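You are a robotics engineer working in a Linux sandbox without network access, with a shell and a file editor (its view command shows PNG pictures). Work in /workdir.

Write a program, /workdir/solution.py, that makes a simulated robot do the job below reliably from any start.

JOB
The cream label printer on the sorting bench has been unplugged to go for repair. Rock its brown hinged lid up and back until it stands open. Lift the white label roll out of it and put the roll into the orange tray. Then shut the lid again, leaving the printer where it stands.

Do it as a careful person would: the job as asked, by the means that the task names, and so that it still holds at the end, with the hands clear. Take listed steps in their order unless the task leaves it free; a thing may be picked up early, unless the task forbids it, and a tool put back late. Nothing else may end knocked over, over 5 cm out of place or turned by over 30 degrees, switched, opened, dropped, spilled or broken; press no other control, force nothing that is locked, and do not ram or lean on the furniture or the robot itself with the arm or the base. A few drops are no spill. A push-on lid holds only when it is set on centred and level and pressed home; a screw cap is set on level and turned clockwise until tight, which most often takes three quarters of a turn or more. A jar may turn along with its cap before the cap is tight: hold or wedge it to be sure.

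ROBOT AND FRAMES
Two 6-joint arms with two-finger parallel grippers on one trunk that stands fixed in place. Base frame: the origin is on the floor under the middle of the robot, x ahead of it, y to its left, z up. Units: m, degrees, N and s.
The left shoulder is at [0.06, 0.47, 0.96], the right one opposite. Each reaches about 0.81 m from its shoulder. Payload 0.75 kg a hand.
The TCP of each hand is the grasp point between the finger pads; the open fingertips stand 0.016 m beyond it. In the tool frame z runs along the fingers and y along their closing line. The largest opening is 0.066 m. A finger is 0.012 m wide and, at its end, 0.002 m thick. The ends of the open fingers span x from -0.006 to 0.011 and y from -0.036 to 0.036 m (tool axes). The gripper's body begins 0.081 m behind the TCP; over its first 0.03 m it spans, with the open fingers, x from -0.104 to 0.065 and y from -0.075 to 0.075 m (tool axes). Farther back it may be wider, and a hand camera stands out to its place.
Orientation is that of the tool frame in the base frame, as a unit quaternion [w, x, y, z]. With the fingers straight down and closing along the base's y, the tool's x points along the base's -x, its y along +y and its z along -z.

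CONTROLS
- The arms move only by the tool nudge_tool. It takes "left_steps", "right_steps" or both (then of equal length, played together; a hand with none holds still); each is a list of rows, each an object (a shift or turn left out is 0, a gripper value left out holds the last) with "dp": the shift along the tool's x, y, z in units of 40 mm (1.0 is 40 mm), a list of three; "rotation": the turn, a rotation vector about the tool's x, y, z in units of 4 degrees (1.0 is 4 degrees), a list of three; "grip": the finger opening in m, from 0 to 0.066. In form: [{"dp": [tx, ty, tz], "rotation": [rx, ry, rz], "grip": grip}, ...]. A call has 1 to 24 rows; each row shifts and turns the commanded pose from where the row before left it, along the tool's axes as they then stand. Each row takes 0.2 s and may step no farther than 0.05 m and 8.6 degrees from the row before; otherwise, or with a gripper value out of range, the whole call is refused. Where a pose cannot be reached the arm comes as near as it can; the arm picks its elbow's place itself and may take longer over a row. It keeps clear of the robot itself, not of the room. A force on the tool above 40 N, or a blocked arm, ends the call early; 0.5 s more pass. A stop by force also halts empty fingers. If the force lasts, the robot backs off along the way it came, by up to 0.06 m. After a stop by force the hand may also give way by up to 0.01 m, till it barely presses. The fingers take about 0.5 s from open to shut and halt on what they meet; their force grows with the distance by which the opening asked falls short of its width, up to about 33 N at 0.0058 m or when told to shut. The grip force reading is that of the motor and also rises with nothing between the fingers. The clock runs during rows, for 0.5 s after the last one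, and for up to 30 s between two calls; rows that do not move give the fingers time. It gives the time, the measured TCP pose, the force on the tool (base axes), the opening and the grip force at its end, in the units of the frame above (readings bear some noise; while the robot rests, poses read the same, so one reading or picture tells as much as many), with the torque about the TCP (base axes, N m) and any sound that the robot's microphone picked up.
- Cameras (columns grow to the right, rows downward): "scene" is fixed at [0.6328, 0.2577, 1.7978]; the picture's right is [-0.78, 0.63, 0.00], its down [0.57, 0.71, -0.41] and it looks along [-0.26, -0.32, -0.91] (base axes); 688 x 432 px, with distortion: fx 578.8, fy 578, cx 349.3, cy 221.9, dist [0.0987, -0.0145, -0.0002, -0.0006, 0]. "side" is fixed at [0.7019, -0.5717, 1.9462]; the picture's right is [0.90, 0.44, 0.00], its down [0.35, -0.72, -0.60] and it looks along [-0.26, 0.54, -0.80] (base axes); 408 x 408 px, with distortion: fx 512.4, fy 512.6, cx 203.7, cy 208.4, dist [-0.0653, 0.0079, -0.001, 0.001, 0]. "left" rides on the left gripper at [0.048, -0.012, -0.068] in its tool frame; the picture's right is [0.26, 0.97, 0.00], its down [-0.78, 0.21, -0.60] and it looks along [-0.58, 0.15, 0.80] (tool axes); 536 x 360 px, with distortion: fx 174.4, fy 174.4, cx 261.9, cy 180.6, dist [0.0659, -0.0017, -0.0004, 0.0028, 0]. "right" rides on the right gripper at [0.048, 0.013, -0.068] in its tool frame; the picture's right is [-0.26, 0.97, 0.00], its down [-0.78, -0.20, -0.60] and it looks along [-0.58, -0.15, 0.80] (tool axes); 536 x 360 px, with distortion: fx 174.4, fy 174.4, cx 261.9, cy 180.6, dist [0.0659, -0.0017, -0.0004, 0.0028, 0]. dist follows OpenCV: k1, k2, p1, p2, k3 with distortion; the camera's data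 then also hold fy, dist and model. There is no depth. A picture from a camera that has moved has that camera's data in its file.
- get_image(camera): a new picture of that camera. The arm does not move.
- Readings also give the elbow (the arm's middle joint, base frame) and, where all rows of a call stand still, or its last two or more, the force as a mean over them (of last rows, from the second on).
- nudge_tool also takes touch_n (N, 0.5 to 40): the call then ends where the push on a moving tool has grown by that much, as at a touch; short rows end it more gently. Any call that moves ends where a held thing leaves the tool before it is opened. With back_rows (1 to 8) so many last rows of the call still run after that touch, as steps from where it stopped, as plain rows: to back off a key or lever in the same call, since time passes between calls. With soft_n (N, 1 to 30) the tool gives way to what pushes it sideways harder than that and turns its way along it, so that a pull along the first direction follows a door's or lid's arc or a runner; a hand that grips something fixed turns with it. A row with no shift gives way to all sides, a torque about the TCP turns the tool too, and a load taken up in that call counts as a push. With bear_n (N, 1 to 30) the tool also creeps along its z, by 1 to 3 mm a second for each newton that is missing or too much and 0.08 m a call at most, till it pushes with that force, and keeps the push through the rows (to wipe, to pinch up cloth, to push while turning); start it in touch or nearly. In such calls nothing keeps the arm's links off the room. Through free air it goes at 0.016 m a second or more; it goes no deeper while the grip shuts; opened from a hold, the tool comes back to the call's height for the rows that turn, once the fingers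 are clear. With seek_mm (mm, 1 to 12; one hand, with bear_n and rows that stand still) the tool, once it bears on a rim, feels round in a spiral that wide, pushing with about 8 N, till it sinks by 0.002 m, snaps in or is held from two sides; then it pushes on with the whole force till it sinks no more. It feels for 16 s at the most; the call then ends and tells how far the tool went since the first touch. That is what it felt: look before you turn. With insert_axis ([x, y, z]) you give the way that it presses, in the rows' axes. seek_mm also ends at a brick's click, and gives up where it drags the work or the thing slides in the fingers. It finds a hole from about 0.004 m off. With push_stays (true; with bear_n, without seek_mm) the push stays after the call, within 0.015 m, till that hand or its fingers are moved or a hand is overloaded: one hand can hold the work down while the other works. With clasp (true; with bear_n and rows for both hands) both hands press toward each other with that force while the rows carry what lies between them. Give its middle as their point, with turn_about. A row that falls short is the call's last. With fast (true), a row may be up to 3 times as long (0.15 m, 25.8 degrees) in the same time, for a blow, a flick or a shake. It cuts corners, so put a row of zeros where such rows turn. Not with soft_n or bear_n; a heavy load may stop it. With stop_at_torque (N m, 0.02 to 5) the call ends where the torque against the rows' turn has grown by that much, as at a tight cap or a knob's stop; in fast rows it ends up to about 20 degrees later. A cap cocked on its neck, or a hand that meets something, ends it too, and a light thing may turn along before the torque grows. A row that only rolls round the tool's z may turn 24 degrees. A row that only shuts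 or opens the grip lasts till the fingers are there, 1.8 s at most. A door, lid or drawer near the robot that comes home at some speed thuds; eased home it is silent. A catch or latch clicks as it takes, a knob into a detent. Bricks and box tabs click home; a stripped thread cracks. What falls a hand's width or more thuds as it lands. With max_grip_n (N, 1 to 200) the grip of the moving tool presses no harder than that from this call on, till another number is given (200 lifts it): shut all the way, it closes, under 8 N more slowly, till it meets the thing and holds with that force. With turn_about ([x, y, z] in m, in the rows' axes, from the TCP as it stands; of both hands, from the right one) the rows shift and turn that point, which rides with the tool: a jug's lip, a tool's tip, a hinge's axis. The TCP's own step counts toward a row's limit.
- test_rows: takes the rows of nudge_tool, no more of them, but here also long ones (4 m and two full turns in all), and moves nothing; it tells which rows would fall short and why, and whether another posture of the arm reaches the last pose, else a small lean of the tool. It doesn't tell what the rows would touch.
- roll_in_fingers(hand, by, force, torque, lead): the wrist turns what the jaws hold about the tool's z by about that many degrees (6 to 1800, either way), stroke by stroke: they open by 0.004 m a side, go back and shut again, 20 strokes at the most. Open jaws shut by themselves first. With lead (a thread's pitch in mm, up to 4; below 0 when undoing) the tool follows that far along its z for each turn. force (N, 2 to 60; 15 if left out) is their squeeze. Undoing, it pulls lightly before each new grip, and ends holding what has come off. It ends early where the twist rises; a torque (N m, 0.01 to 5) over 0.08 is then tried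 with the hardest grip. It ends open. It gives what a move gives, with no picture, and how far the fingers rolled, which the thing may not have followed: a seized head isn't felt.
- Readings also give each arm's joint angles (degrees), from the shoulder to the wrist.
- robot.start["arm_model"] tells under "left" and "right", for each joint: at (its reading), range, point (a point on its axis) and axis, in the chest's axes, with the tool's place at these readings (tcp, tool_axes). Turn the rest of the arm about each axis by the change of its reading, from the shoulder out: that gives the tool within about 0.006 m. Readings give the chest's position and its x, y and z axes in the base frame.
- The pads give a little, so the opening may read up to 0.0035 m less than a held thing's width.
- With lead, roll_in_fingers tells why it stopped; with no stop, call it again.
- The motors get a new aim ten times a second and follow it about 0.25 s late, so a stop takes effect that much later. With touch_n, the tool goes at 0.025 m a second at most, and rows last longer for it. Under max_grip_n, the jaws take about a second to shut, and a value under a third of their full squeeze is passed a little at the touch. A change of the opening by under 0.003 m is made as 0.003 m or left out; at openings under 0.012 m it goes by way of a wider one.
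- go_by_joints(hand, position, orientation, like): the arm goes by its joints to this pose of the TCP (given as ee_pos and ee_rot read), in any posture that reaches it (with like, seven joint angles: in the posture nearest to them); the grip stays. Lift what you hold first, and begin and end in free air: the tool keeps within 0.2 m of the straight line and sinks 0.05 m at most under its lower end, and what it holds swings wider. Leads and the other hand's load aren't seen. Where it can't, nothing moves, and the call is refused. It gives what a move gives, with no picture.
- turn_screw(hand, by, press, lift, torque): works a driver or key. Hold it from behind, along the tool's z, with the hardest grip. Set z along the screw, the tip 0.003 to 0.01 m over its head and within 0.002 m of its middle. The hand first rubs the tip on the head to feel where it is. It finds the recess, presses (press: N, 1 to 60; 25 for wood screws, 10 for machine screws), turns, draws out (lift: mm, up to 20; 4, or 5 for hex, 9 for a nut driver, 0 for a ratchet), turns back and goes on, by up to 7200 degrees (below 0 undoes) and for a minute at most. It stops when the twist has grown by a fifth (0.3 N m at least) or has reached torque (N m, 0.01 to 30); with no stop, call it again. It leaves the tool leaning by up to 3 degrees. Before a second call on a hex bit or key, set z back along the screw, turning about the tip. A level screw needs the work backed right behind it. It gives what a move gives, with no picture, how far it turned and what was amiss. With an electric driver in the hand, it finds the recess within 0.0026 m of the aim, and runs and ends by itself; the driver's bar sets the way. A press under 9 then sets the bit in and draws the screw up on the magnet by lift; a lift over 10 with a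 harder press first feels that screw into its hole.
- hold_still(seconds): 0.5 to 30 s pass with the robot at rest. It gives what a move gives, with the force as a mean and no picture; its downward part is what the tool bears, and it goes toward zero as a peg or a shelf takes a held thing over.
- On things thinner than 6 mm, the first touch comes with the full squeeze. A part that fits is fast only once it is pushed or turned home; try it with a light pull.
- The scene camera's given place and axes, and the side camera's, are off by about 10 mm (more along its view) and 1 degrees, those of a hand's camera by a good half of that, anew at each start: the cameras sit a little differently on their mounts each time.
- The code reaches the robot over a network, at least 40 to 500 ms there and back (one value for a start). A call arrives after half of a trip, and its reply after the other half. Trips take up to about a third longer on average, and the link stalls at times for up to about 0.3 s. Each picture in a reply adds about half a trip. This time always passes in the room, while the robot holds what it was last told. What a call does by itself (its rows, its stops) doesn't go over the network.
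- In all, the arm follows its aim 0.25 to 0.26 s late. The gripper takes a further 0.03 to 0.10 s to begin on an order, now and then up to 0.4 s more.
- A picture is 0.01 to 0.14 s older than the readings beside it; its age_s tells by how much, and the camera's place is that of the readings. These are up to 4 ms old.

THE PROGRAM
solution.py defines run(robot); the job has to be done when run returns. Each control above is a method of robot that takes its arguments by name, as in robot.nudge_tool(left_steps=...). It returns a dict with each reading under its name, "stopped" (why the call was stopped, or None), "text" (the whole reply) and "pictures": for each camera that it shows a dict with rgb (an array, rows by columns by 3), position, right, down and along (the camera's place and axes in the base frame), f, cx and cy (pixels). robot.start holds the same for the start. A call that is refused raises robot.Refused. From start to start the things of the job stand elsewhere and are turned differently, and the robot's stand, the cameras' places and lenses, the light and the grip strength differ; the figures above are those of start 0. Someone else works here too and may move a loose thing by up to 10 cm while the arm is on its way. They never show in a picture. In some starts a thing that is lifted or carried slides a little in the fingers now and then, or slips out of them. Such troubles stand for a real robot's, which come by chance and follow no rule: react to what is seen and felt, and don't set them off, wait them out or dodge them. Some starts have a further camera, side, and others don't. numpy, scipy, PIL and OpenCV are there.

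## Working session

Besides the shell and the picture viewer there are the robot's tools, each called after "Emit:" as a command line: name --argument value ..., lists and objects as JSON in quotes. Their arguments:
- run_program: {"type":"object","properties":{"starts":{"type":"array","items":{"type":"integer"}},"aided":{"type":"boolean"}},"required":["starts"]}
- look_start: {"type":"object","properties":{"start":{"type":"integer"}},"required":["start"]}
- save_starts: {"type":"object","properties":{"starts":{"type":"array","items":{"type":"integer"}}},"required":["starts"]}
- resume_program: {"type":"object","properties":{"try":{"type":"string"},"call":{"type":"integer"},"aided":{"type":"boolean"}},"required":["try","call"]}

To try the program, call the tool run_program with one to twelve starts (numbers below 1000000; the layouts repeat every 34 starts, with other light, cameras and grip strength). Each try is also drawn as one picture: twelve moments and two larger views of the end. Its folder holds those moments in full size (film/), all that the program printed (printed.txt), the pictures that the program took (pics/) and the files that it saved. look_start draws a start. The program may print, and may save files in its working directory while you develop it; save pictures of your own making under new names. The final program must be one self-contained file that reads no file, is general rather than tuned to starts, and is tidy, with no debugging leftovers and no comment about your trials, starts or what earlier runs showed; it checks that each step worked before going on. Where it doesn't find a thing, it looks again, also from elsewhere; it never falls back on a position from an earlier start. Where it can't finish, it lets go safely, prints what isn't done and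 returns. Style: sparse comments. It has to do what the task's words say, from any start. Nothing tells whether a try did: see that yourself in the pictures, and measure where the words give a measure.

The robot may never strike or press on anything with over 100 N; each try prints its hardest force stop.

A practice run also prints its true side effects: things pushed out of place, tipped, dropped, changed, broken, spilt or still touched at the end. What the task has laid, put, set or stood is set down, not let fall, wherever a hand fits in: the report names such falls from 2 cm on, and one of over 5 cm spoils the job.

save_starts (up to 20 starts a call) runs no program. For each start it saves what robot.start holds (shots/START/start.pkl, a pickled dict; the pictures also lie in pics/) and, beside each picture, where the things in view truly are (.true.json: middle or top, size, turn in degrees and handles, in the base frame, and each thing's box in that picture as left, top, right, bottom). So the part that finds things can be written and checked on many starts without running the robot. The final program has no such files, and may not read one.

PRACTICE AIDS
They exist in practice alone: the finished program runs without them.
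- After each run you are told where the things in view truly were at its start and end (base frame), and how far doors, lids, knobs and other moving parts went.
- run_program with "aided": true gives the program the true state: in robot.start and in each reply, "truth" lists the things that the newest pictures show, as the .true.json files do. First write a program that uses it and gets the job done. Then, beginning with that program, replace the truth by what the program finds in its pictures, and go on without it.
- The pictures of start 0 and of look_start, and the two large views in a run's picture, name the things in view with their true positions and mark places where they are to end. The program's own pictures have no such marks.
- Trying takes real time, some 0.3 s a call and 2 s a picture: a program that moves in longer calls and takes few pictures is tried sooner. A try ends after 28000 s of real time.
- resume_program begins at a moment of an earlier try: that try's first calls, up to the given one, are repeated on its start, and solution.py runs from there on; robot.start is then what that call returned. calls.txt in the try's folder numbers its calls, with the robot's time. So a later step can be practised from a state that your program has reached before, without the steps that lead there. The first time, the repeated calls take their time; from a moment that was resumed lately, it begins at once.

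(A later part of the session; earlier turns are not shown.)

```bash
cd /workdir && cat src/e_job.py
```

```text
# ---------------------------------------------------------------- the job

LEVEL_HAND = aim(X, -Z)
PLACING_DIPS = np.array([25, 32, 40, 50, 60, 72, 85, 100]) * DEG
CARRY_GAP = 14 * MM
CARRY_HEIGHT = 40 * MM


def rest_pose(arm):
    return arm.shoulder + [0.24, 0, 0.21], aim(-Z, -X)


def hand_axes(angles):
    """The hand's orientation, camera underneath, for its azimuth, bank and dip."""
    return turn(angles[0] * Z) @ turn(angles[1] * X) @ turn(angles[2] * Y) @ LEVEL_HAND


def hand_angles(axes):
    return Rotation.from_matrix(axes @ LEVEL_HAND.T).as_euler('ZXY')


def holding(load, stance):
    """The hand's pose for a stance: the place of the roll's middle, then the hand's azimuth, bank and dip."""
    axes = hand_axes(stance[3:])
    return stance[:3] - axes @ load, axes


def stance_of(arm):
    tip, axes = arm.pose
    return np.r_[tip + axes @ arm.load, hand_angles(axes)]


def lifted(arm, load, stance, height):
    """Holding the roll higher than in a stance, with the dip lessened as far as reaching it takes."""
    for less in np.linspace(0, 3 * max(height, 0), 7):
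        pose = holding(load, stance + [0, 0, height, 0, 0, -less])
        if arm.slack(pose) > 20 * MM:
            break
    return pose


def back_from(pose, distance):
    return pose[0] - distance * pose[1][:, 2], pose[1]


class Job:
    def __init__(self, robot):
        self.robot, self.scene = robot, Scene(robot)
        self.belief, self.arms = self.scene.belief, self.scene.arms
        self.taken_from = None
        self.to_do = ['open the lid', 'put the roll into the tray', 'shut the lid']

    def other(self, arm):
        return self.arms[HANDS[arm.hand == 'left']]

    def holder(self):
        return next((arm for arm in self.arms.values() if arm.load is not None), None)

    # Getting about

    def travel(self, arm, *poses, untwist=False):
        """Goes round the things to the first pose, in the posture that suits the later ones or the least twisted."""
        def raised(q):
            tip, axes = arm.forward(q)
            rise = max(BENCH + 0.3 - tip[2], 0)
            return arm.inverse((tip + rise * (Z + 0.5 * unit(arm.shoulder - tip) * [1, 1, 0]), axes), q)

        def is_clear(route):
            path = np.vstack([np.linspace(a, b, 12) for a, b in zip([arm.posture] + route, route)])
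            gaps = [self.scene.clearance(arm, q) for q in path]
            return min(gaps) > min(0.04, 0.7 * gaps[0], 0.7 * gaps[-1])

        for _ in range(3):
            goal, rest = arm.best_posture(poses), arm.best_posture([rest_pose(arm)])
            if untwist:
                goal = min(arm.postures(poses[0]), key=lambda q: abs(q[3]) + abs(q[5]))
            up, over = raised(arm.posture), raised(goal)
            route = next(filter(is_clear, ([goal], [up, goal], [over, goal], [up, over, goal], [up, rest, over, goal])), None)
            if route and all(arm.swing(q) for q in route):
                return
        raise Setback(f'the {arm.hand} arm found no free way')

    def back_off(self, arm):
        if arm.load is None and self.scene.clearance(arm, arm.posture) < 0.06:
            tip, axes = arm.pose
            arm.move((tip + 0.08 * unit(0.3 * Z - axes[:, 2]), axes))

    def park(self, arm):
        if np.linalg.norm(arm.pose[0] - rest_pose(arm)[0]) > 0.05:
            self.travel(arm, rest_pose(arm))

    # Looking

    def watch(self, arm, thing):
        """Looks from the hand at a thing that ought to be where it was."""
        before = self.belief[thing][:2]
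        if not self.scene.look(arm.hand, thing):
            raise Setback(f'lost sight of the {thing}')
        if np.linalg.norm(self.belief[thing][:2] - before) > 0.025:
            raise Setback(f'the {thing} has moved')

    def find(self, thing):
        """Seeks a thing with the fixed cameras, then with the hands' cameras over the bench."""
        for _ in range(2):
            if any([self.scene.look(camera, thing) for camera in self.scene.cameras]):
                return
            for arm in self.arms.values():
                self.park(arm)
        for point in grid([0.5], [0.1, -0.1, 0.3, -0.3], [BENCH + 0.1]):
            arm = self.view(point)
            if arm and self.scene.look(arm.hand, thing):
                return
        raise Setback(f'the {thing} was not found')

    def view(self, point):
        """Brings a hand's camera to bear on a point from a new place well above the things; gives that arm, or None."""
        options = []
        for arm in self.arms.values():
            outward = point - arm.shoulder
            for azimuth, dip in grid(np.arctan2(outward[1], outward[0]) + span(40 * DEG, 20 * DEG), [55 * DEG, 70 * DEG]):
                pose = holding(np.array([45, 0, 160]) * MM, np.r_[point, azimuth, 0, dip])
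                merit = self.ease(arm, [pose])
                eye = back_from(pose, 0.08)[0]
                if merit > 0 and np.linalg.norm(eye - back_from(arm.pose, 0.08)[0]) > 0.05:
                    sight = self.scene.distance(np.linspace(eye, point + 0.02 * Z, 20)).min()
                    gap = self.scene.clearance(arm, arm.postures(pose)[0], WIDE_OPEN)
                    options.append((merit + min(sight, 0.02) + min(gap, 0.05) - 0.02 * np.linalg.norm(outward), arm, pose))
        if not options:
            return None
        _, arm, pose = max(options, key=lambda option: option[0])
        self.park(self.other(arm))
        arm.set_grip(WIDE_OPEN)
        self.travel(arm, pose)
        return arm

    def survey(self):
        for camera in self.scene.cameras:
            pic = self.scene.first_pictures[camera] = Picture(camera, self.robot.start['pictures'][camera])
            for thing in ('printer', 'tray'):
                self.scene.locate(pic, thing)

    def face_printer(self):
        """Brings the nearer hand in front of the printer and looks at it; gives that arm."""
        scene = self.scene
        for azimuth in (15, 30, 0, 15):
            if 'printer' not in scene.found:
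                self.find('printer')
            arm = min(self.arms.values(), key=lambda a: np.linalg.norm(a.shoulder - scene.printer[:3]))
            self.park(self.other(arm))
            arm.set_grip(WIDE_OPEN)
            before, yaw = scene.printer, scene.printer[3] - arm.side * azimuth * DEG
            tip = before[:3] - 0.15 * heading(yaw, 0) + 0.115 * Z
            self.travel(arm, (tip, aim(heading(yaw, 50 * DEG), -Z)), untwist=True)
            if not scene.look(arm.hand, 'printer'):
                self.find('printer')
            elif np.linalg.norm(scene.printer[:2] - before[:2]) < 0.04:
                return arm
        raise Setback('got no clear view of the printer')

    # The lid

    def tab_pose(self, arm, point, angle=0.0):
        """The fingers one above the other, with their tips at a point (mm) that rides with the lid."""
        printer = self.scene.printer
        dip = np.interp(angle / DEG, [0, 30, 95], [15, 12, 27]) * DEG
        tip = place(on_lid(np.array(point) * MM, angle), printer)
        return arm.within_reach(tip, heading(printer[3] - 4 * DEG * arm.side, dip), -arm.side * Y)

    def open_lid(self):
        scene, arm = self.scene, self.face_printer()
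        if scene.lid > LID_OPEN - 7 * DEG:
            return
        angle = max(scene.lid, 0)
        arm.set_grip(0)
        way = [self.tab_pose(arm, [-38, 0, 26], a) for a in np.linspace(angle, LID_OPEN, 4)]
        self.travel(arm, back_from(self.tab_pose(arm, [-38, 0, 30], angle), 0.1), *way)
        for back, tolerance in ((0.06, 6), (0.025, 3), (0, 3)):
            self.watch(arm, 'printer')
            if not arm.settle(back_from(self.tab_pose(arm, [-38, 0, 12], angle), back), [6, tolerance, 4]):
                debug('unsettled', back)
        self.watch(arm, 'printer')
        if scene.lid < 6 * DEG:
            # Spreading the fingers between the body and the tab frees the catch without tipping the printer.
            arm.send([arm.command] * 8, grip=np.linspace(5, 40, 8) * MM)
            self.belief.set('lid', 10 * DEG, [6 * DEG])
            self.watch(arm, 'printer')
            arm.set_grip(0)
            if scene.lid < 4 * DEG:
                raise Setback('the catch did not give')
        lead = 0
        for _ in range(6):
            arc = np.linspace(scene.lid, min(scene.lid + 30 * DEG, LID_OPEN) + lead, 8)
            arm.move(*[self.tab_pose(arm, [-39, 0, 26], a) for a in arc[1:]], loaded=True)
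            self.belief.set('lid', min(arc[-1], LID_OPEN), [6 * DEG])
            self.watch(arm, 'printer')
            if scene.lid > LID_OPEN - 2.5 * DEG:
                break
            lead = np.clip(arc[-1] - scene.lid, 0, 10 * DEG)
        tip, axes = arm.pose
        arm.move((tip + [-0.008, 0, 0.012], axes), back_from((tip, axes), 0.1))
        self.belief.loosen('lid', 2 * DEG)
        self.watch(arm, 'printer')
        if scene.lid < LID_OPEN - 7 * DEG:
            raise Setback('the lid does not stand open')

    def hook_pose(self, arm, angle, above, aside=48):
        """Shut fingers that reach in from the side over the lid's top, so many mm from the plane of its rim."""
        printer, share = self.scene.printer, np.clip(angle / LID_OPEN, 0, 1)
        tip = place(on_lid(np.array([-15, aside * arm.side, above]) * MM, angle), printer)
        along = heading(printer[3] - arm.side * (65 + 15 * share) * DEG, (40 - 35 * share) * DEG)
        return arm.within_reach(tip, along, -turn(printer[3] * Z) @ turn(angle * Y) @ Z)

    def shut_lid(self):
        scene, arm = self.scene, self.face_printer()
        angle = scene.lid
        arm.set_grip(0)
        way = [self.hook_pose(arm, a, 50) for a in np.linspace(angle, 0, 4)]
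        self.travel(arm, self.hook_pose(arm, angle, 72, 125), *way)
        for aside in (85, 48):
            self.watch(arm, 'printer')
            arm.settle(self.hook_pose(arm, angle, 72, aside), [7, 12, 7])
        self.watch(arm, 'printer')
        while angle > 0:
            arc = np.linspace(angle, max(angle - 25 * DEG, 0), 7)
            arm.move(*[self.hook_pose(arm, a, 48) for a in arc[1:]], loaded=True)
            angle = arc[-1]
            self.belief.set('lid', angle + 3 * DEG, [6 * DEG])
            if scene.look(arm.hand, 'printer') and scene.lid > angle + 20 * DEG:
                raise Setback('the lid did not follow')
        for depth in range(38, -40, -9):
            if scene.lid < 0.5 * DEG and depth < 38:
                break
            arm.move(self.hook_pose(arm, 0, depth), step=6 * MM, loaded=True)
            self.belief.set('lid', DEG, [2 * DEG])
            self.watch(arm, 'printer')
        arm.move(self.hook_pose(arm, 0, 70), self.hook_pose(arm, 0, 100, 110))
        self.belief.set('lid', DEG, [3 * DEG])
        self.watch(arm, 'printer')
        if scene.lid > DEG:
            raise Setback('the lid has not caught')

    # Taking the roll

    def ease(self, arm, poses):
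        """Merit of the open hand's way through some poses, by reach, room and wrist; negative if it can't go there."""
        slack = min(map(arm.slack, poses))
        if slack < 6 * MM:
            return -1
        path = arm.trace(poses, arm.best_posture(poses))
        bend = min(min(abs(q[4]), arm.leeway(q)) for q in path)
        gap = min(self.scene.clearance(arm, q, WIDE_OPEN) for q in path) if bend > 8 * DEG else 0
        return min(gap, 20 * MM) + 0.4 * min(slack, 40 * MM) + 0.04 * min(bend, 25 * DEG) if gap > 2 * MM else -1

    def ease_of_taking(self, arm, load, stance):
        return self.ease(arm, [back_from(holding(load, stance), back) for back in (0, 0.04, 0.1)])

    def grasp(self, arm, thing, load, roll, axes):
        """Slides the open fingers round the roll, by sight, and shuts them; roll() tells its pose as last seen."""
        planned = roll_axes(roll())[:, 1]

        def target(back=0.0):
            turned = turn(np.cross(planned, roll_axes(roll())[:, 1])) @ axes
            return back_from((roll()[:3] - turned @ load, turned), back)

        for back, across in ((0.085, 5), (0.055, 2), (0.035, 1.3)):
            arm.settle(target(back), [4, across, 4])
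            self.watch(arm, thing)
        for _ in range(4):
            if arm.near(target(0.035), [5, 1.6, 6]):
                break
            arm.settle(target(0.035), [4, 1.3, 4], 2)
            self.watch(arm, thing)
        arm.move(target(), step=7 * MM)
        self.watch(arm, thing)
        if not arm.settle(target(), [4, 3.5, 4], 2) and not arm.near(target(), [7, 5, 8]):
            raise Setback('the fingers did not get round the roll')
        arm.set_grip(0)
        if abs(arm.width - 2 * ROLL_RADIUS) > 5 * MM:
            arm.set_grip(WIDE_OPEN)
            raise Setback('the fingers did not get the roll')
        tip, axes = arm.pose
        arm.load, arm.load_axes = (roll()[:3] - tip) @ axes * [1, 0, 1], axes.T @ roll_axes(roll())
        self.taken_from = stance_of(arm)

    def take_from_printer(self):
        """Gives the arm that has gripped the roll, or None if the roll doesn't lie in its well."""
        scene = self.scene

        def roll():
            well = self.belief['well']
            return np.r_[place(well[:3], scene.printer), scene.printer[3] + well[3], 0]

        self.belief.set('well', ROLL_IN_WELL, [5 * MM, 2.5 * MM, 1.5 * MM, 2 * DEG])
        try:
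            arm = self.face_printer()
            if not scene.well_is_full(scene.snap(arm.hand)):
                return None
            for short, dip in ((9, 37), (12, 34), (15, 31)):
                load = np.array([8, 0, short]) * MM
                pose = holding(load, np.r_[roll(), dip * DEG])
                if arm.slack(pose) > 18 * MM:
                    break
            self.grasp(arm, 'printer', load, roll, pose[1])
        finally:
            self.belief.forget('well')
        return arm

    def grips(self):
        """Ways to grip the loose roll, by its ends or across, as (merit, load, stance)."""
        roll = self.belief['roll']
        frame = roll_axes(roll)
        axis = frame[:, 1]
        across = [frame @ turn(angle * DEG * Y) @ X for angle in range(0, 360, 10 if abs(axis[2]) > 0.1 else 180)]
        for k, closing in enumerate([axis, -axis] + across):
            by_ends, bank = k < 2, np.arcsin(closing[2])
            for dip, rise in grid(range(20, 121, 10), [0, 10, 18])[:33 * (abs(bank) < 45 * DEG)]:
                angles = np.array([np.arctan2(-closing[0], closing[1]), bank, dip * DEG])
                up = Z - axis[2] * axis if by_ends else np.tanh(3 * axis[2]) * axis
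                load = ((7 if by_ends else -7) * Z - rise * up @ hand_axes(angles)) * MM
                yield 0.03 * by_ends - 0.0002 * abs(dip - 50) - 0.00004 * rise ** 2 - 0.01 * abs(bank), load, np.r_[roll[:3], angles]

    def pick_up(self):
        """Grips the roll wherever it lies; gives the arm that has it."""
        scene, options = self.scene, []
        for arm in self.arms.values():
            far = max(np.linalg.norm(scene.tray[:3] - arm.shoulder) - 0.72, 0)
            for merit, load, stance in self.grips():
                ease = self.ease_of_taking(arm, load, stance)
                options += [(ease + merit - 0.1 * far, arm, load, holding(load, stance))] * int(ease > 0)
        try:
            if not options:
                raise Setback('the roll lies where no hand can take it')
            _, arm, load, pose = max(options, key=lambda option: option[0])
            debug('pick', arm.hand, len(options), load * 1e3, hand_angles(pose[1]) / DEG, 'gap %.1f' % (1e3 * scene.clearance(arm, arm.postures(pose)[0], WIDE_OPEN)))
            self.park(self.other(arm))
            arm.set_grip(WIDE_OPEN)
            self.travel(arm, back_from(pose, 0.12), pose)
            self.belief.loosen('roll', [3 * MM, 3 * MM, 0, 5 * DEG, 0])
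            self.grasp(arm, 'roll', load, lambda: self.belief['roll'], pose[1])
        finally:
            scene.found.discard('roll')
        return arm

    def seek_roll(self, point):
        """Looks for the roll near a point; it has to be seen in the same place from two sides."""
        scene, arm = self.scene, self.view(point)
        options = arm and scene.roll_options(scene.snap(arm.hand), point, 0.13)
        arm = options and self.view(options[0][1][:3])
        if not arm:
            return False
        pic = scene.snap(arm.hand)
        return scene.adopt_roll(pic, scene.judge_roll(pic, [option[1:] for option in options[:8]]))

    def find_roll(self):
        """Looks from a hand at the places that the fixed cameras suggest, then at the rest of the bench."""
        scene, options = self.scene, []
        for arm in self.arms.values():
            self.park(arm)
        for camera in scene.cameras:
            pic = scene.snap(camera)
            scene.locate(pic, 'printer')
            scene.locate(pic, 'tray')
            options += scene.roll_options(pic, np.array([0.6, 0, BENCH]), 0.55)
        places = [pose[:3] for _, pose, _ in sorted(options, key=lambda option: -option[0])]
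        places += [scene.printer[:3]] + list(grid([0.42, 0.62], [0.1, -0.1, 0.3, -0.3], [BENCH + ROLL_RADIUS]))
        for k, point in enumerate(places):
            if all(np.linalg.norm(point - earlier) > 0.05 for earlier in places[:k]) and self.seek_roll(point):
                return
        raise Setback('the roll was not found')

    def get_roll(self):
        """Gives the arm that has the roll, or None if the roll lies in the tray."""
        arm = self.holder()
        if arm is None and 'roll' not in self.scene.found:
            arm = self.take_from_printer()
            if arm is None:
                self.find_roll()
        return arm or (None if self.scene.roll_in_tray() else self.pick_up())

    # Placing the roll

    def ease_of_placing(self, arm, stance):
        """Like ease; the roll has to come down on its side or on end, or nearly so."""
        tilt = np.arcsin(min(abs(hand_axes(stance[3:])[2] @ arm.load_axes[:, 1]), 1))
        lean = min(tilt, np.pi / 2 - tilt)
        if lean > 24 * DEG:
            return -1
        return self.ease(arm, [lifted(arm, arm.load, stance, height) for height in (0, 0.04, 0.08)]) * (1 - 1.5 * lean)

    def way_to(self, arm, goal):
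        """Poses that take the roll from over its place to over a stance, no higher than clears the things between."""
        start = stance_of(arm)
        count = int(np.linalg.norm((goal - start) * [1, 1, 0, 0.15, 0.15, 0.15]) / (11 * MM)) + 2
        way = np.linspace(start, goal, count)
        levels = np.full(count, goal[2] + CARRY_HEIGHT)

        def pose(k):
            return lifted(arm, arm.load, way[k], levels[k] - way[k, 2])

        for k in range(count):
            for _ in range(20):
                lack = CARRY_GAP - self.scene.clearance(arm, arm.postures(pose(k))[0])
                if lack < MM:
                    break
                levels[k] += max(lack, 3 * MM)
        levels = (levels - 12 * MM * np.abs(np.arange(count) - np.arange(count)[:, None])).max(1)
        return [pose(k) for k in range(count)]

    def best_stance(self, arm, options):
        """Of (merit, stance) options, the best to which the roll can be carried directly, or else the best."""
        stances = [stance for _, stance in sorted(options, key=lambda option: -option[0])]
        return next((stance for stance in stances[:25] if arm.can_follow(self.way_to(arm, stance))), stances[0])

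    def stance_in_tray(self, arm, least_slack):
        """The best stance for setting the roll into the tray; None if the arm has none."""
        tray, options = self.scene.tray, []
        outward = tray[:2] - arm.shoulder[:2]
        for azimuth, dip in grid(np.arctan2(outward[1], outward[0]) + span(60 * DEG, 15 * DEG), PLACING_DIPS):
            room = TRAY_INSIDE - np.abs(place(ROLL, np.array([0, 0, 0, azimuth - tray[3]]))[:, :2]).max(0)
            spots = []
            for spot in grid([-1, -0.5, 0, 0.5, 1], [-1, 0, 1]) * (room - 10 * MM):
                stance = np.r_[place(np.r_[spot, TRAY_FLOOR + ROLL_RADIUS], tray), azimuth, 0, dip]
                ease = arm.slack(holding(arm.load, stance)) > least_slack and self.ease_of_placing(arm, stance)
                if ease > 0:
                    spots.append((ease + 0.5 * min(*(room - np.abs(spot)), 25 * MM) - 0.002 * (abs(azimuth) + dip), stance))
            options += sorted(spots, key=lambda option: -option[0])[:1]
        return self.best_stance(arm, options) if options else None

    def stance_on_bench(self, arm):
        """A stance on the bare bench, if possible one for the other hand to take the roll from; else the roll's last."""
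        scene, options = self.scene, []
        spots = place(grid(np.arange(-0.17, -0.04, 0.02), span(0.26, 0.02), [ROLL_RADIUS - PRINTER_HEIGHT]), scene.printer)
        far = np.max([np.linalg.norm(spots - a.shoulder, axis=1) for a in self.arms.values()], 0)
        room = scene.room(spots)
        order = np.argsort(np.maximum(far, 0.66) - 2 * np.minimum(room, 0.065) - 0.15 * spots[:, 0])
        for k, centre in enumerate(spots[order][room[order] > 0.05]):
            if options and k > 5:
                break
            for azimuth in -arm.side * np.arange(0, 106, 15) * DEG:
                stances = [np.r_[centre, azimuth, 0, dip] for dip in PLACING_DIPS]
                merits = [self.ease_of_placing(arm, stance) for stance in stances]
                if max(merits) > 0:
                    taking = max(self.ease_of_taking(self.other(arm), 7 * MM * Z, np.r_[centre, azimuth + np.pi, 0, dip])
                                 for dip in PLACING_DIPS[2::2])
                    options.append((max(merits) + taking + 0.01 * abs(np.sin(azimuth)), stances[np.argmax(merits)]))
        return self.best_stance(arm, options) if options else self.taken_from

    def carry(self, arm, goal):
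        poses = self.way_to(arm, goal)
        debug('carry', np.array([(t + a @ arm.load)[2] - BENCH - 0.03 for t, a in poses[::2]]) * 1e3, min(map(arm.leeway, arm.trace(poses, arm.posture))) / DEG, np.abs(np.diff(arm.trace(poses, arm.posture), axis=0)).max() / DEG, min(map(arm.slack, poses)))
        direct = arm.can_follow(poses)
        arm.move(poses[0], step=8 * MM)
        arm.settle(poses[0], 6, 2)
        if not direct:
            self.travel(arm, poses[-1], holding(arm.load, goal))
        elif not arm.move(*poses[1:], step=20 * MM):
            raise Setback('the arm was stopped while it carried the roll')

    def set_down(self, arm, stance):
        """Lowers the roll till it rests, lets go and looks at it from above."""
        def over(height):
            return lifted(arm, load, stance, height)

        load = arm.load
        arm.move(over(0.008), step=5 * MM, loaded=True)
        for depth in (1, 6, 12, 18):
            if arm.pose[0][2] < over(0)[0][2] + (3 + depth / 2) * MM:
                break
            arm.move(over(-depth * MM), step=3 * MM, loaded=True)
        shift = arm.pose[0] - over(0)[0]
        arm.move(arm.pose, loaded=True)
        arm.load = None
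        arm.set_grip(WIDE_OPEN)
        arm.move(*[(tip + shift, axes) for tip, axes in map(over, (0.02, 0.045))], step=6 * MM, loaded=True)
        self.travel(arm, holding(np.array([25, 0, 110]) * MM, np.r_[stance[:5], max(stance[5], 45 * DEG)]))
        pic = self.scene.snap(arm.hand)
        if not self.scene.adopt_roll(pic, self.scene.roll_options(pic, stance, 0.06)):
            raise Setback('the roll was not seen where it was set down')

    def put_on_bench(self, arm):
        stance = self.stance_on_bench(arm)
        debug('bench', stance[:3] * 1e3, stance[3:] / DEG)
        self.carry(arm, stance)
        self.set_down(arm, stance)

    def put_into_tray(self, arm, stance):
        scene, tray = self.scene, self.scene.tray
        debug('tray', stance[:3] * 1e3, stance[3:] / DEG)

        def follow_tray():
            seen = scene.look(arm.hand, 'tray') or any(scene.look(camera, 'tray') for camera in scene.cameras)
            if not seen or np.linalg.norm(scene.tray[:2] - tray[:2]) > 0.025 or abs(scene.tray[3] - tray[3]) > 6 * DEG:
                raise Setback('the tray is not where it was')
            return stance + np.r_[scene.tray[:3] - tray[:3], 0, 0, 0]

        self.carry(arm, stance)
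        for _ in range(3):
            goal = follow_tray()
            over = lifted(arm, arm.load, goal, CARRY_HEIGHT - 5 * MM)
            if np.linalg.norm((arm.pose[0] - over[0]) * [1, 1, 0.4]) < 5 * MM:
                break
            arm.move(over)
        self.set_down(arm, goal)
        if not any(scene.look(camera, 'tray') for camera in [arm.hand] + scene.cameras) or not scene.roll_in_tray():
            raise Setback('the roll was not seen in the tray')

    def move_roll(self):
        scene = self.scene
        if 'tray' not in scene.found:
            self.find('tray')
        for least_slack in (20 * MM, 10 * MM, 10 * MM):
            arm = self.get_roll()
            if arm is None:
                return
            for camera in scene.cameras:
                scene.look(camera, 'tray')
            stance = self.stance_in_tray(arm, least_slack)
            if stance is not None:
                return self.put_into_tray(arm, stance)
            self.put_on_bench(arm)
        raise Unfinished('the tray is out of reach')

    # The whole

    def attempt(self, step, tries):
        for _ in range(tries):
            try:
                return step()
            except Setback as trouble:
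                reason = str(trouble)
                debug('setback', reason)
                for arm in self.arms.values():
                    self.back_off(arm)
        raise Unfinished(reason)

    def withdraw(self):
        """Sets down what is held and clears the hands away."""
        if self.holder():
            self.put_on_bench(self.holder())
        for arm in self.arms.values():
            self.park(arm)

    def run(self):
        self.survey()
        try:
            for step, tries in ((self.open_lid, 5), (self.move_roll, 10), (self.shut_lid, 5)):
                self.attempt(step, tries)
                self.to_do.pop(0)
        finally:
            self.attempt(self.withdraw, 3)


def run(robot):
    job = Job(robot)
    try:
        job.run()
    except (Unfinished, Setback) as trouble:
        print(f'Not done: {"; ".join(job.to_do)} ({trouble})')
```

```bash
cd /workdir && ls runs | tail -20 && cat dev/wrap.py && cat dev/t_reg.py && cat dev/t_one.py && head -c 3000 runs/021_start245/say.txt
```

```text
018_start123
018_start128
018_start140
018_start145
018_start155
018_start166
019_start128
019_start202
019_start204
019_start211
020_start204
020_start211
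020_start230
020_start231
020_start238
020_start240
021_start211
021_start238
021_start245
021_start250


# ======== development wrapper
import pickle, time, traceback
np.set_printoptions(precision=1, suppress=True, linewidth=200)
LOG, PICS, TRUTH, STATES = [], [], {}, []
def say(*a): print(*a, file=open('say.txt', 'a'))
_pi = Picture.__init__
def _init(self, camera, data):
    _pi(self, camera, data); self.n = len(PICS); PICS.append((camera, data))
Picture.__init__ = _init
def tr():
    out = ''
    if 'printer lid' in TRUTH: out += ' T:%.1f %s' % (TRUTH['printer lid']['now'], np.array(TRUTH['printer lid']['pivot']) * 1e3 - [72, 0, 3])
    if TRUTH.get('label printer', {}).get('tilt'): out += ' tilt %s' % TRUTH['label printer'].get('tilt')
    if 'lost property tray' in TRUTH: out += ' tray %s' % (np.array(TRUTH['lost property tray']['centre'][:2]) * 1e3)
    if 'label roll' in TRUTH: out += ' roll %s' % (np.array(TRUTH['label roll']['centre']) * 1e3)
    return out
def debug(kind, *a):
    if kind == 'fit':
        pic, thing, solids, blockers, support, surprise, x = a
        LOG.append(dict(n=pic.n, thing=thing, solids=solids, blockers=blockers, support=support, surprise=surprise, x=x))
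    elif kind == 'state':
        S, pic, centre, reach = a
        import copy
        STATES.append(copy.deepcopy(dict(n=pic.n, centre=centre, reach=reach, belief=vars(S.belief), found=S.found, first={c: p.n for c, p in S.first_pictures.items()},
            arms={h: {k: v for k, v in vars(m).items() if k not in ('robot', 'belief', 'reply')} for h, m in S.arms.items()}, truth=TRUTH.get('label roll'))))
    elif kind in ('located', 'lost'):
        S, pic, thing = a[:3]
        fits = [f for f in LOG if f['n'] == pic.n and f['thing'] == thing]
        f = max(fits, key=lambda f: sum(g for g, _ in f['support'].values())) if fits else dict(support={}, surprise=0)
        b = S.belief[thing]
        say(' ', kind[:4], pic.n, pic.camera, thing, 'WIDE' if a[3:] and a[3] == 0.14 else '', np.r_[b[:3] * 1e3, b[3:] / DEG], 'lid %.1f' % (S.lid / DEG) if thing == 'printer' else '',
            np.r_[S.belief['well'][:3] * 1e3, S.belief['well'][3] / DEG] if 'well' in S.belief and thing == 'printer' else '',
            ' '.join(f'{str(k)[0]}{g}/{t}' for k, (g, t) in f['support'].items() if k in ('body', 'lid', 'tab', 'roll', 'tray')), 's%.0f' % f['surprise'],
            relative(S.arms[pic.camera].pose[0], b) * 1e3 if pic.camera in HANDS else '', tr())
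    else:
        say('#', kind, *a)
_locate = Scene.locate
def locate(self, pic, thing):
    debug('state', self, pic, thing, None)
    return _locate(self, pic, thing)
Scene.locate = locate
class Spy:
    def __init__(self, robot): self._r = robot; self.start = robot.start; self.Refused = robot.Refused; self.n = 0; self.job = None
    def __getattr__(self, name):
        def call(**k):
            try: r = getattr(self._r, name)(**k)
            except self.Refused as e:
                say('REFUSED', name, e); raise
            self.n += 1
            if r.get('truth'):
                TRUTH.clear(); TRUTH.update({t['name']: t for t in r['truth']})
            if name != 'get_image':
                hand = k.get('hand') or ('left' if 'left_steps' in k else 'right')
                notes = [l.strip()[:110] for l in r['text'].split('\n') if any(w in l for w in ('reach', 'sound', 'heard', 'click', 'thud'))]
                say(self.n, name[:5], hand[0], len(k.get(hand + '_steps', [])), 't%.1f' % r['clock'], np.array(r[hand + '_ee_pos']) * 1e3, 'F', np.array(r[hand + '_wrist_force']), 'w%.1f' % (r[hand + '_grip_width'] * 1e3), 'g%.0f' % r[hand + '_grasp_force'], r['stopped'] or '', *notes, ('|'.join(l for l in r['text'].split('\n') if ':' not in l[:22])[:300] if r['stopped'] else ''))
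            return r
        return call
_run = run
def run(robot):
    t0 = time.process_time()
    try:
        _run(Spy(robot))
    except Exception:
        say(traceback.format_exc()); print(traceback.format_exc()[-600:])
    finally:
        say('cpu', time.process_time() - t0)
        pickle.dump((LOG, PICS), open('log.pkl', 'wb')); pickle.dump(STATES, open('states.pkl', 'wb'))
# replay of near fits of the printer from the hands, for variants of the code
src = open('/workdir/dev/t_askew.py').read().split("if __name__")[0]
exec(src)
import copy, functools
CODE = open('/workdir/all.py').read()
S0 = Scene(load(0))
def replay(pattern, limit=1.0):
    out = []
    for d in sorted(sum((glob.glob('/workdir/runs/' + p) for p in pattern.split(',')), [])):
        LOG, PICS = pickle.load(open(d + '/log.pkl', 'rb')); ST = pickle.load(open(d + '/states.pkl', 'rb'))
        for st in ST:
            if not isinstance(st['centre'], str) or st['centre'] != 'printer' or PICS[st['n']][0] not in HANDS: continue
            if '021_start245' in d and st['n'] > 8: continue
            S = copy.copy(S0); S.belief = Belief(); vars(S.belief).update(copy.deepcopy(st['belief'])); S.found = set(st['found'])
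            S.arms = {h: copy.copy(m) for h, m in S0.arms.items()}
            for h, m in S.arms.items(): vars(m).update(st['arms'][h]); m.belief = S.belief
            pic = Picture(*PICS[st['n']])
            yield os.path.basename(d), st['n'], S, pic
def frac(s, names):
    g, t = np.sum([s.get(n, (0, 0)) for n in names], 0); return (g + 5) / max(t, 1)
if __name__ == '__main__':
    if sys.argv[2:]: exec(open(sys.argv[2]).read())
    rows = []
    for name, n, S, pic in replay(sys.argv[1]):
        FITS.clear(); ok = S.locate_near(pic, 'printer')
        s = S.support if ok else max((f[4] for f in FITS), key=lambda s: sum(g for g, _ in s.values()))
        rows.append((name, n, ok, frac(s, ['lid', 'tab']), frac(s, ['body', 'lid']), S.lid / DEG, relative(S.arms[pic.camera].pose[0], S.printer) * 1e3))
    a = np.array([r[3] for r in rows]); b = np.array([r[4] for r in rows])
    print(len(rows), 'failed', sum(not r[2] for r in rows), 'lid+tab pct', np.percentile(a, [1, 3, 10, 50]) * 100, 'body+lid', np.percentile(b, [1, 3, 10, 50]) * 100)
    for r in sorted(rows, key=lambda r: min(r[3], r[4] + 0.05))[:10]: print(r[0], r[1], r[2], '%.2f %.2f lid %.1f' % r[3:6], r[6])
exec(open('/workdir/dev/t_askew.py').read().split("if __name__")[0])
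import copy
d = sorted(glob.glob('/workdir/runs/' + sys.argv[1]))[-1]
LOG, PICS = pickle.load(open(d + '/log.pkl', 'rb')); ST = pickle.load(open(d + '/states.pkl', 'rb'))
st = [s for s in ST if s['n'] == int(sys.argv[2])][0]
ims = []
for loose in (0.5, 2):
    S, pic = restore(d, copy.deepcopy(st), PICS)
    pose = S.printer
    S.fit(pic, 'printer', pose, [loose * MM] * 3 + [0.2 * DEG])
    f = FITS[-1]; print(f[4], f[5], f[6][:3] * 1e3 - pose[:3] * 1e3, f[6][3:] / DEG)
    ims.append(overlay(pic, f[2], f[3], 4, [0, 0, 536, 140]))
print(S.arms[pic.camera].calibrated, S.arms[pic.camera].mount[0] * 1e3, S.arms[pic.camera].stated_mount[0] * 1e3, PICS[st['n']][1].get('age_s'))
sheet(ims, 1, (1608, 420))
  loca 2 scene printer  [539.8 -16.2 950.5   1.8] lid 0.0  b113/133 l103/104 t20/20 s2  
  loca 2 scene tray  [525.8 186.7 860.   67.6]   t91/101 s0  
  loca 3 side printer  [541.3 -20.  949.9   1.3] lid -0.0  b72/84 l68/70 t5/11 s2  
  loca 3 side tray WIDE [536.6 184.6 860.   65.8]   t63/81 s0  
1 go_by l 0 t6.2 [ 301.4  470.4 1190.6] F [11.2 -0.7 11.7] w66.0 g0  
2 go_by r 0 t8.1 [ 389.6  -63.1 1080.7] F [ 9.5 17.1  5.8] w66.0 g0  
  loca 4 right printer  [537.3 -20.  949.4   1.1] lid -0.0  b92/96 l94/95 t36/36 s1 [-144.8  -37.1  112.6]  T:-0.0 [545. -30. 951.] tray [538. 174.]
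4 nudge r 3 t10.4 [ 389.6  -62.6 1080.4] F [ 9.  17.9  6.3] w0.0 g26  
5 go_by r 0 t13.7 [ 386.8  -31.4 1015.1] F [2.9 2.9 4.5] w0.0 g25  
  loca 5 right printer  [536.3 -19.4 949.2   0.9] lid -0.0  b18/34 l82/83 t45/45 s0 [-135.4   -4.9   55.9]  T:-0.0 [545. -30. 951.] tray [538. 174.]
7 nudge r 5 t15.9 [427.2 -30.8 985. ] F [ -7.5 -14.2   2.3] w0.0 g25  
  loca 6 right printer  [536.2 -19.3 949.2   0.9] lid -0.1  b16/16 l72/72 t50/50 s0 [-94.7  -4.9  25.7]  T:-0.0 [545. -30. 951.] tray [538. 174.]
9 nudge r 3 t17.7 [461.1 -28.2 975.6] F [ -9.1 -14.6   2.8] w0.0 g26  
  loca 7 right printer  [536.2 -19.2 949.2   0.9] lid -0.1  l68/68 t43/45 s0 [-61.   -2.5  16.4]  T:-0.0 [545. -30. 951.] tray [538. 174.]
11 nudge r 3 t19.6 [486.3 -24.8 969.3] F [-10.1 -15.1   2.7] w0.0 g25  
  loca 8 right printer WIDE [577.1  11.9 949.3  89.2] lid -0.1  b0/66 l95/128 t0/5 s21 [-31.5  75.7  12.9]  T:-0.0 [545. -30. 951.] tray [538. 174.]
# setback the printer has moved
13 nudge r 7 t23.4 [ 417.6  -27.4 1010.1] F [ 8.5 16.4 -3.7] w0.0 g26  
14 go_by r 0 t27.6 [ 302.  -476.3 1190.8] F [ 1.6  1.5 -8.4] w0.0 g26  
15 go_by l 0 t30.0 [405.6  87.3 981.4] F [-2.   4.9  1.7] w66.0 g0  
  lost 9 left printer  [577.1  11.9 949.3  89.2] lid -0.1  b3/119 l30/96 t12/45 s14 [ 79.3 169.   17.5]  T:-0.0 [545. -30. 951.] tray [538. 174.]
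  lost 10 scene printer  [577.1  11.9 949.3  89.2] lid -0.1  b12/136 l12/107 t5/20 s0   T:-0.0 [545. -30. 951.] tray [538. 174.]
  lost 11 side printer  [577.1  11.9 949.3  89.2] lid -0.1  b10/81 l12/70 t4/20 s0   T:-0.0 [545. -30. 951.] tray [538. 174.]
19 go_by l 0 t38.1 [ 301.3  470.7 1190.9] F [10.6 -0.7 12.6] w66.0 g0  
  lost 12 scene printer  [577.1  11.9 949.3  89.2] lid -0.1  b13/136 l11/107 t5/20 s0   T:-0.0 [545. -30. 951.] tray [538. 174.]
  lost 13 side printer  [577.1  11.9 949.3  89.2] lid -0.1  b10/81 l14/70 t4/20 s0   T:-0.0 [545. -30. 951.] tray [538. 174.]
22 go_by l 0 t43.6 [ 489.   160.4 1131.2] F [-18.7   9.2 -10. ] w66.0 g0  
  lost 14 left printer  [577.1  11.9 949.3  89.2] lid -0.1  b65/83 l43/87 t2/9 s2 [139.9  89.3 167.1]  T:-0.0 [545. -30. 951.] tray [538. 174.]
24 go_by l 0 t47.4 [ 301.3  469.8 1191. ] F [10.1 -1.   9.8] w66.0 g0  
25 nudge r 3 t49.1 [ 300.  -478.  1193.9] F [ 1.3  1.  -3.5] w65.7 g0  
26 go_by r 0 t51.0 [ 443.4 -102.2 1135. ] F [-12.2 -16.8 -10.1] w65.7 g0  
  lost 15 right printer  [577.1  11.9 949.3  89.2] lid -0.1  b30/
```

```bash
cd /workdir && cat dev/t_askew.py | head -60; cat dev/lib.py | head -60; python dev/t_one.py '021_start245' 8
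```

```text
exec(open('/workdir/dev/lib.py').read())
def restore(d, st, PICS):
    start = int(d.split('start')[-1])
    S = Scene(load(start % 34))
    vars(S.belief).update(st['belief']); S.found = set(st['found'])
    if len(S.belief.slots['roll']) == 4: del S.belief.slots['roll']; S.belief.set('roll', 0, ROLL_DOUBT)
    for h, m in S.arms.items(): vars(m).update(st['arms'][h])
    S.first_pictures = {c: Picture(*PICS[n]) for c, n in st['first'].items()}
    return S, Picture(*PICS[st['n']])
if __name__ == '__main__':
    d = sorted(glob.glob('/workdir/runs/' + sys.argv[1]))[-1]
    LOG, PICS = pickle.load(open(d + '/log.pkl', 'rb')); ST = pickle.load(open(d + '/states.pkl', 'rb'))
    ims, names = [], []
    for st in ST:
        if st['n'] not in map(int, sys.argv[2].split(',')): continue
        S, pic = restore(d, st, PICS); pic.n = st['n']
        S.found.discard('roll')
        t0 = time.time(); out = []
        for tilt, n in ((0, 6), (28, 12), (58, 8), (90, 1)):
            for yaw in np.arange(n) * (360 if tilt else 180) / n:
                pose = np.r_[place(ROLL_IN_WELL[:3] + 10 * MM * Z, S.printer), yaw * DEG, tilt * DEG]
                S.belief.set('roll', pose, ASKEW_DOUBT)
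                fit = S.fit(pic, 'roll', pose, np.zeros(5))
                if fit:
                    x, sup = fit[1][1], fit[1][3]
                    ax = roll_axes(x)[:, 1]; ax *= np.sign(ax[2])
                    out.append((S.roll_merit(pic, x[:5], *sup['roll']), sup['roll'], x[:3] * 1e3, ax * 100, FITS[-1]))
        out.sort(key=lambda o: -o[0])
        print(st['n'], pic.camera, '%.1fs' % (time.time() - t0), st['truth']['centre'])
        for o in out[:5]: print('   %.2f' % o[0], *o[1:4])
        for o in out[:2]: ims.append(overlay(pic, o[4][2], o[4][3], 5)); names.append(st['n'])
    sheet(ims, 4, (370, 370), names=names)
import pickle,types,json,glob,time,sys,os
SRC=sorted(glob.glob('/workdir/src/[a-z]_*.py'))
exec(compile(''.join(open(f).read() for f in SRC),'all.py','exec'))
open('/workdir/all.py','w').write(''.join(open(f).read() for f in SRC))
np.set_printoptions(precision=1,suppress=True,linewidth=200)
_pi=Picture.__init__
def _init(self,camera,data): _pi(self,camera,data); self.rgb=data['rgb']
Picture.__init__=_init
FITS=[]
def debug(kind,*a):
    if kind=='fit': FITS.append(a)
def overlay(pic,solids,blockers=(),sc=3,box=None,flip=None):
    im=cv2.resize(np.ascontiguousarray(pic.rgb[...,::-1]),None,fx=sc,fy=sc,interpolation=cv2.INTER_CUBIC)
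    sm=outline_samples(pic,solids,blockers,3.0)
    if sm:
        uv=pic.project(outline_points(solids,sm))
        for u in (uv+0.5)*sc-0.5: cv2.circle(im,(int(u[0]*16),int(u[1]*16)),int(6*sc),(255,0,255),-1,cv2.LINE_AA,4)
        if box is None:
            c=(uv.min(0)+uv.max(0))/2; r=(uv.max(0)-uv.min(0)).max()/2+8; box=[c[0]-r,c[1]-r,c[0]+r,c[1]+r]
    if box is None: box=[0,0,*pic.size]
    b=(np.array(box)*sc).astype(int)
    im=cv2.warpAffine(im,np.float32([[1,0,-b[0]],[0,1,-b[1]]]),(b[2]-b[0],b[3]-b[1]))
    return im[::-1,::-1].copy() if (pic.camera in HANDS if flip is None else flip) else im
def sheet(ims,cols,size,out='/workdir/pics/a.jpg',names=None):
    ims=[cv2.resize(i,size,interpolation=cv2.INTER_AREA) for i in ims]
    if names:
        for i,n in zip(ims,names): cv2.putText(i,str(n),(4,16),0,0.5,(0,255,0),1,cv2.LINE_AA)
    while len(ims)%cols: ims.append(ims[0]*0)
    cv2.imwrite(out,np.vstack([np.hstack(ims[j:j+cols]) for j in range(0,len(ims),cols)]),[1,88])
def truth(n):
    T={}
    for f in glob.glob(f'/workdir/shots/{n}/pics/*.true.json'):
        for t in json.load(open(f))['things']: T[t['name']]=t
    p=np.r_[np.array(T['printer lid']['pivot'])-[.072,0,.003],0]; t=T['lost property tray']
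    return p,np.r_[t['centre'][:2],0.86,t['yaw']*DEG]
def load(n):
    s=pickle.load(open(f'/workdir/shots/{n}/start.pkl','rb')); return types.SimpleNamespace(start=s)
{'slot': (13, 25), 'dial': (40, 50), 'lid': (38, 61), 'tab': (5, 34)} 0.6585253955099196 [-0.  -0.1 -0. ] [ 0.8 -0.1  0.1 -0.1  0.   2.1  0.7 -0.5]
{'slot': (2, 25), 'dial': (39, 50), 'lid': (37, 62), 'tab': (5, 33)} 0.313411005181978 [ 0.4 -0.3 -0.3] [ 0.8 -0.1  0.1 -0.   0.   2.   0.7 -0.5]
True [ 35.9   9.7 -62.3] [ 47.6  13.3 -68.3] 0.033
```

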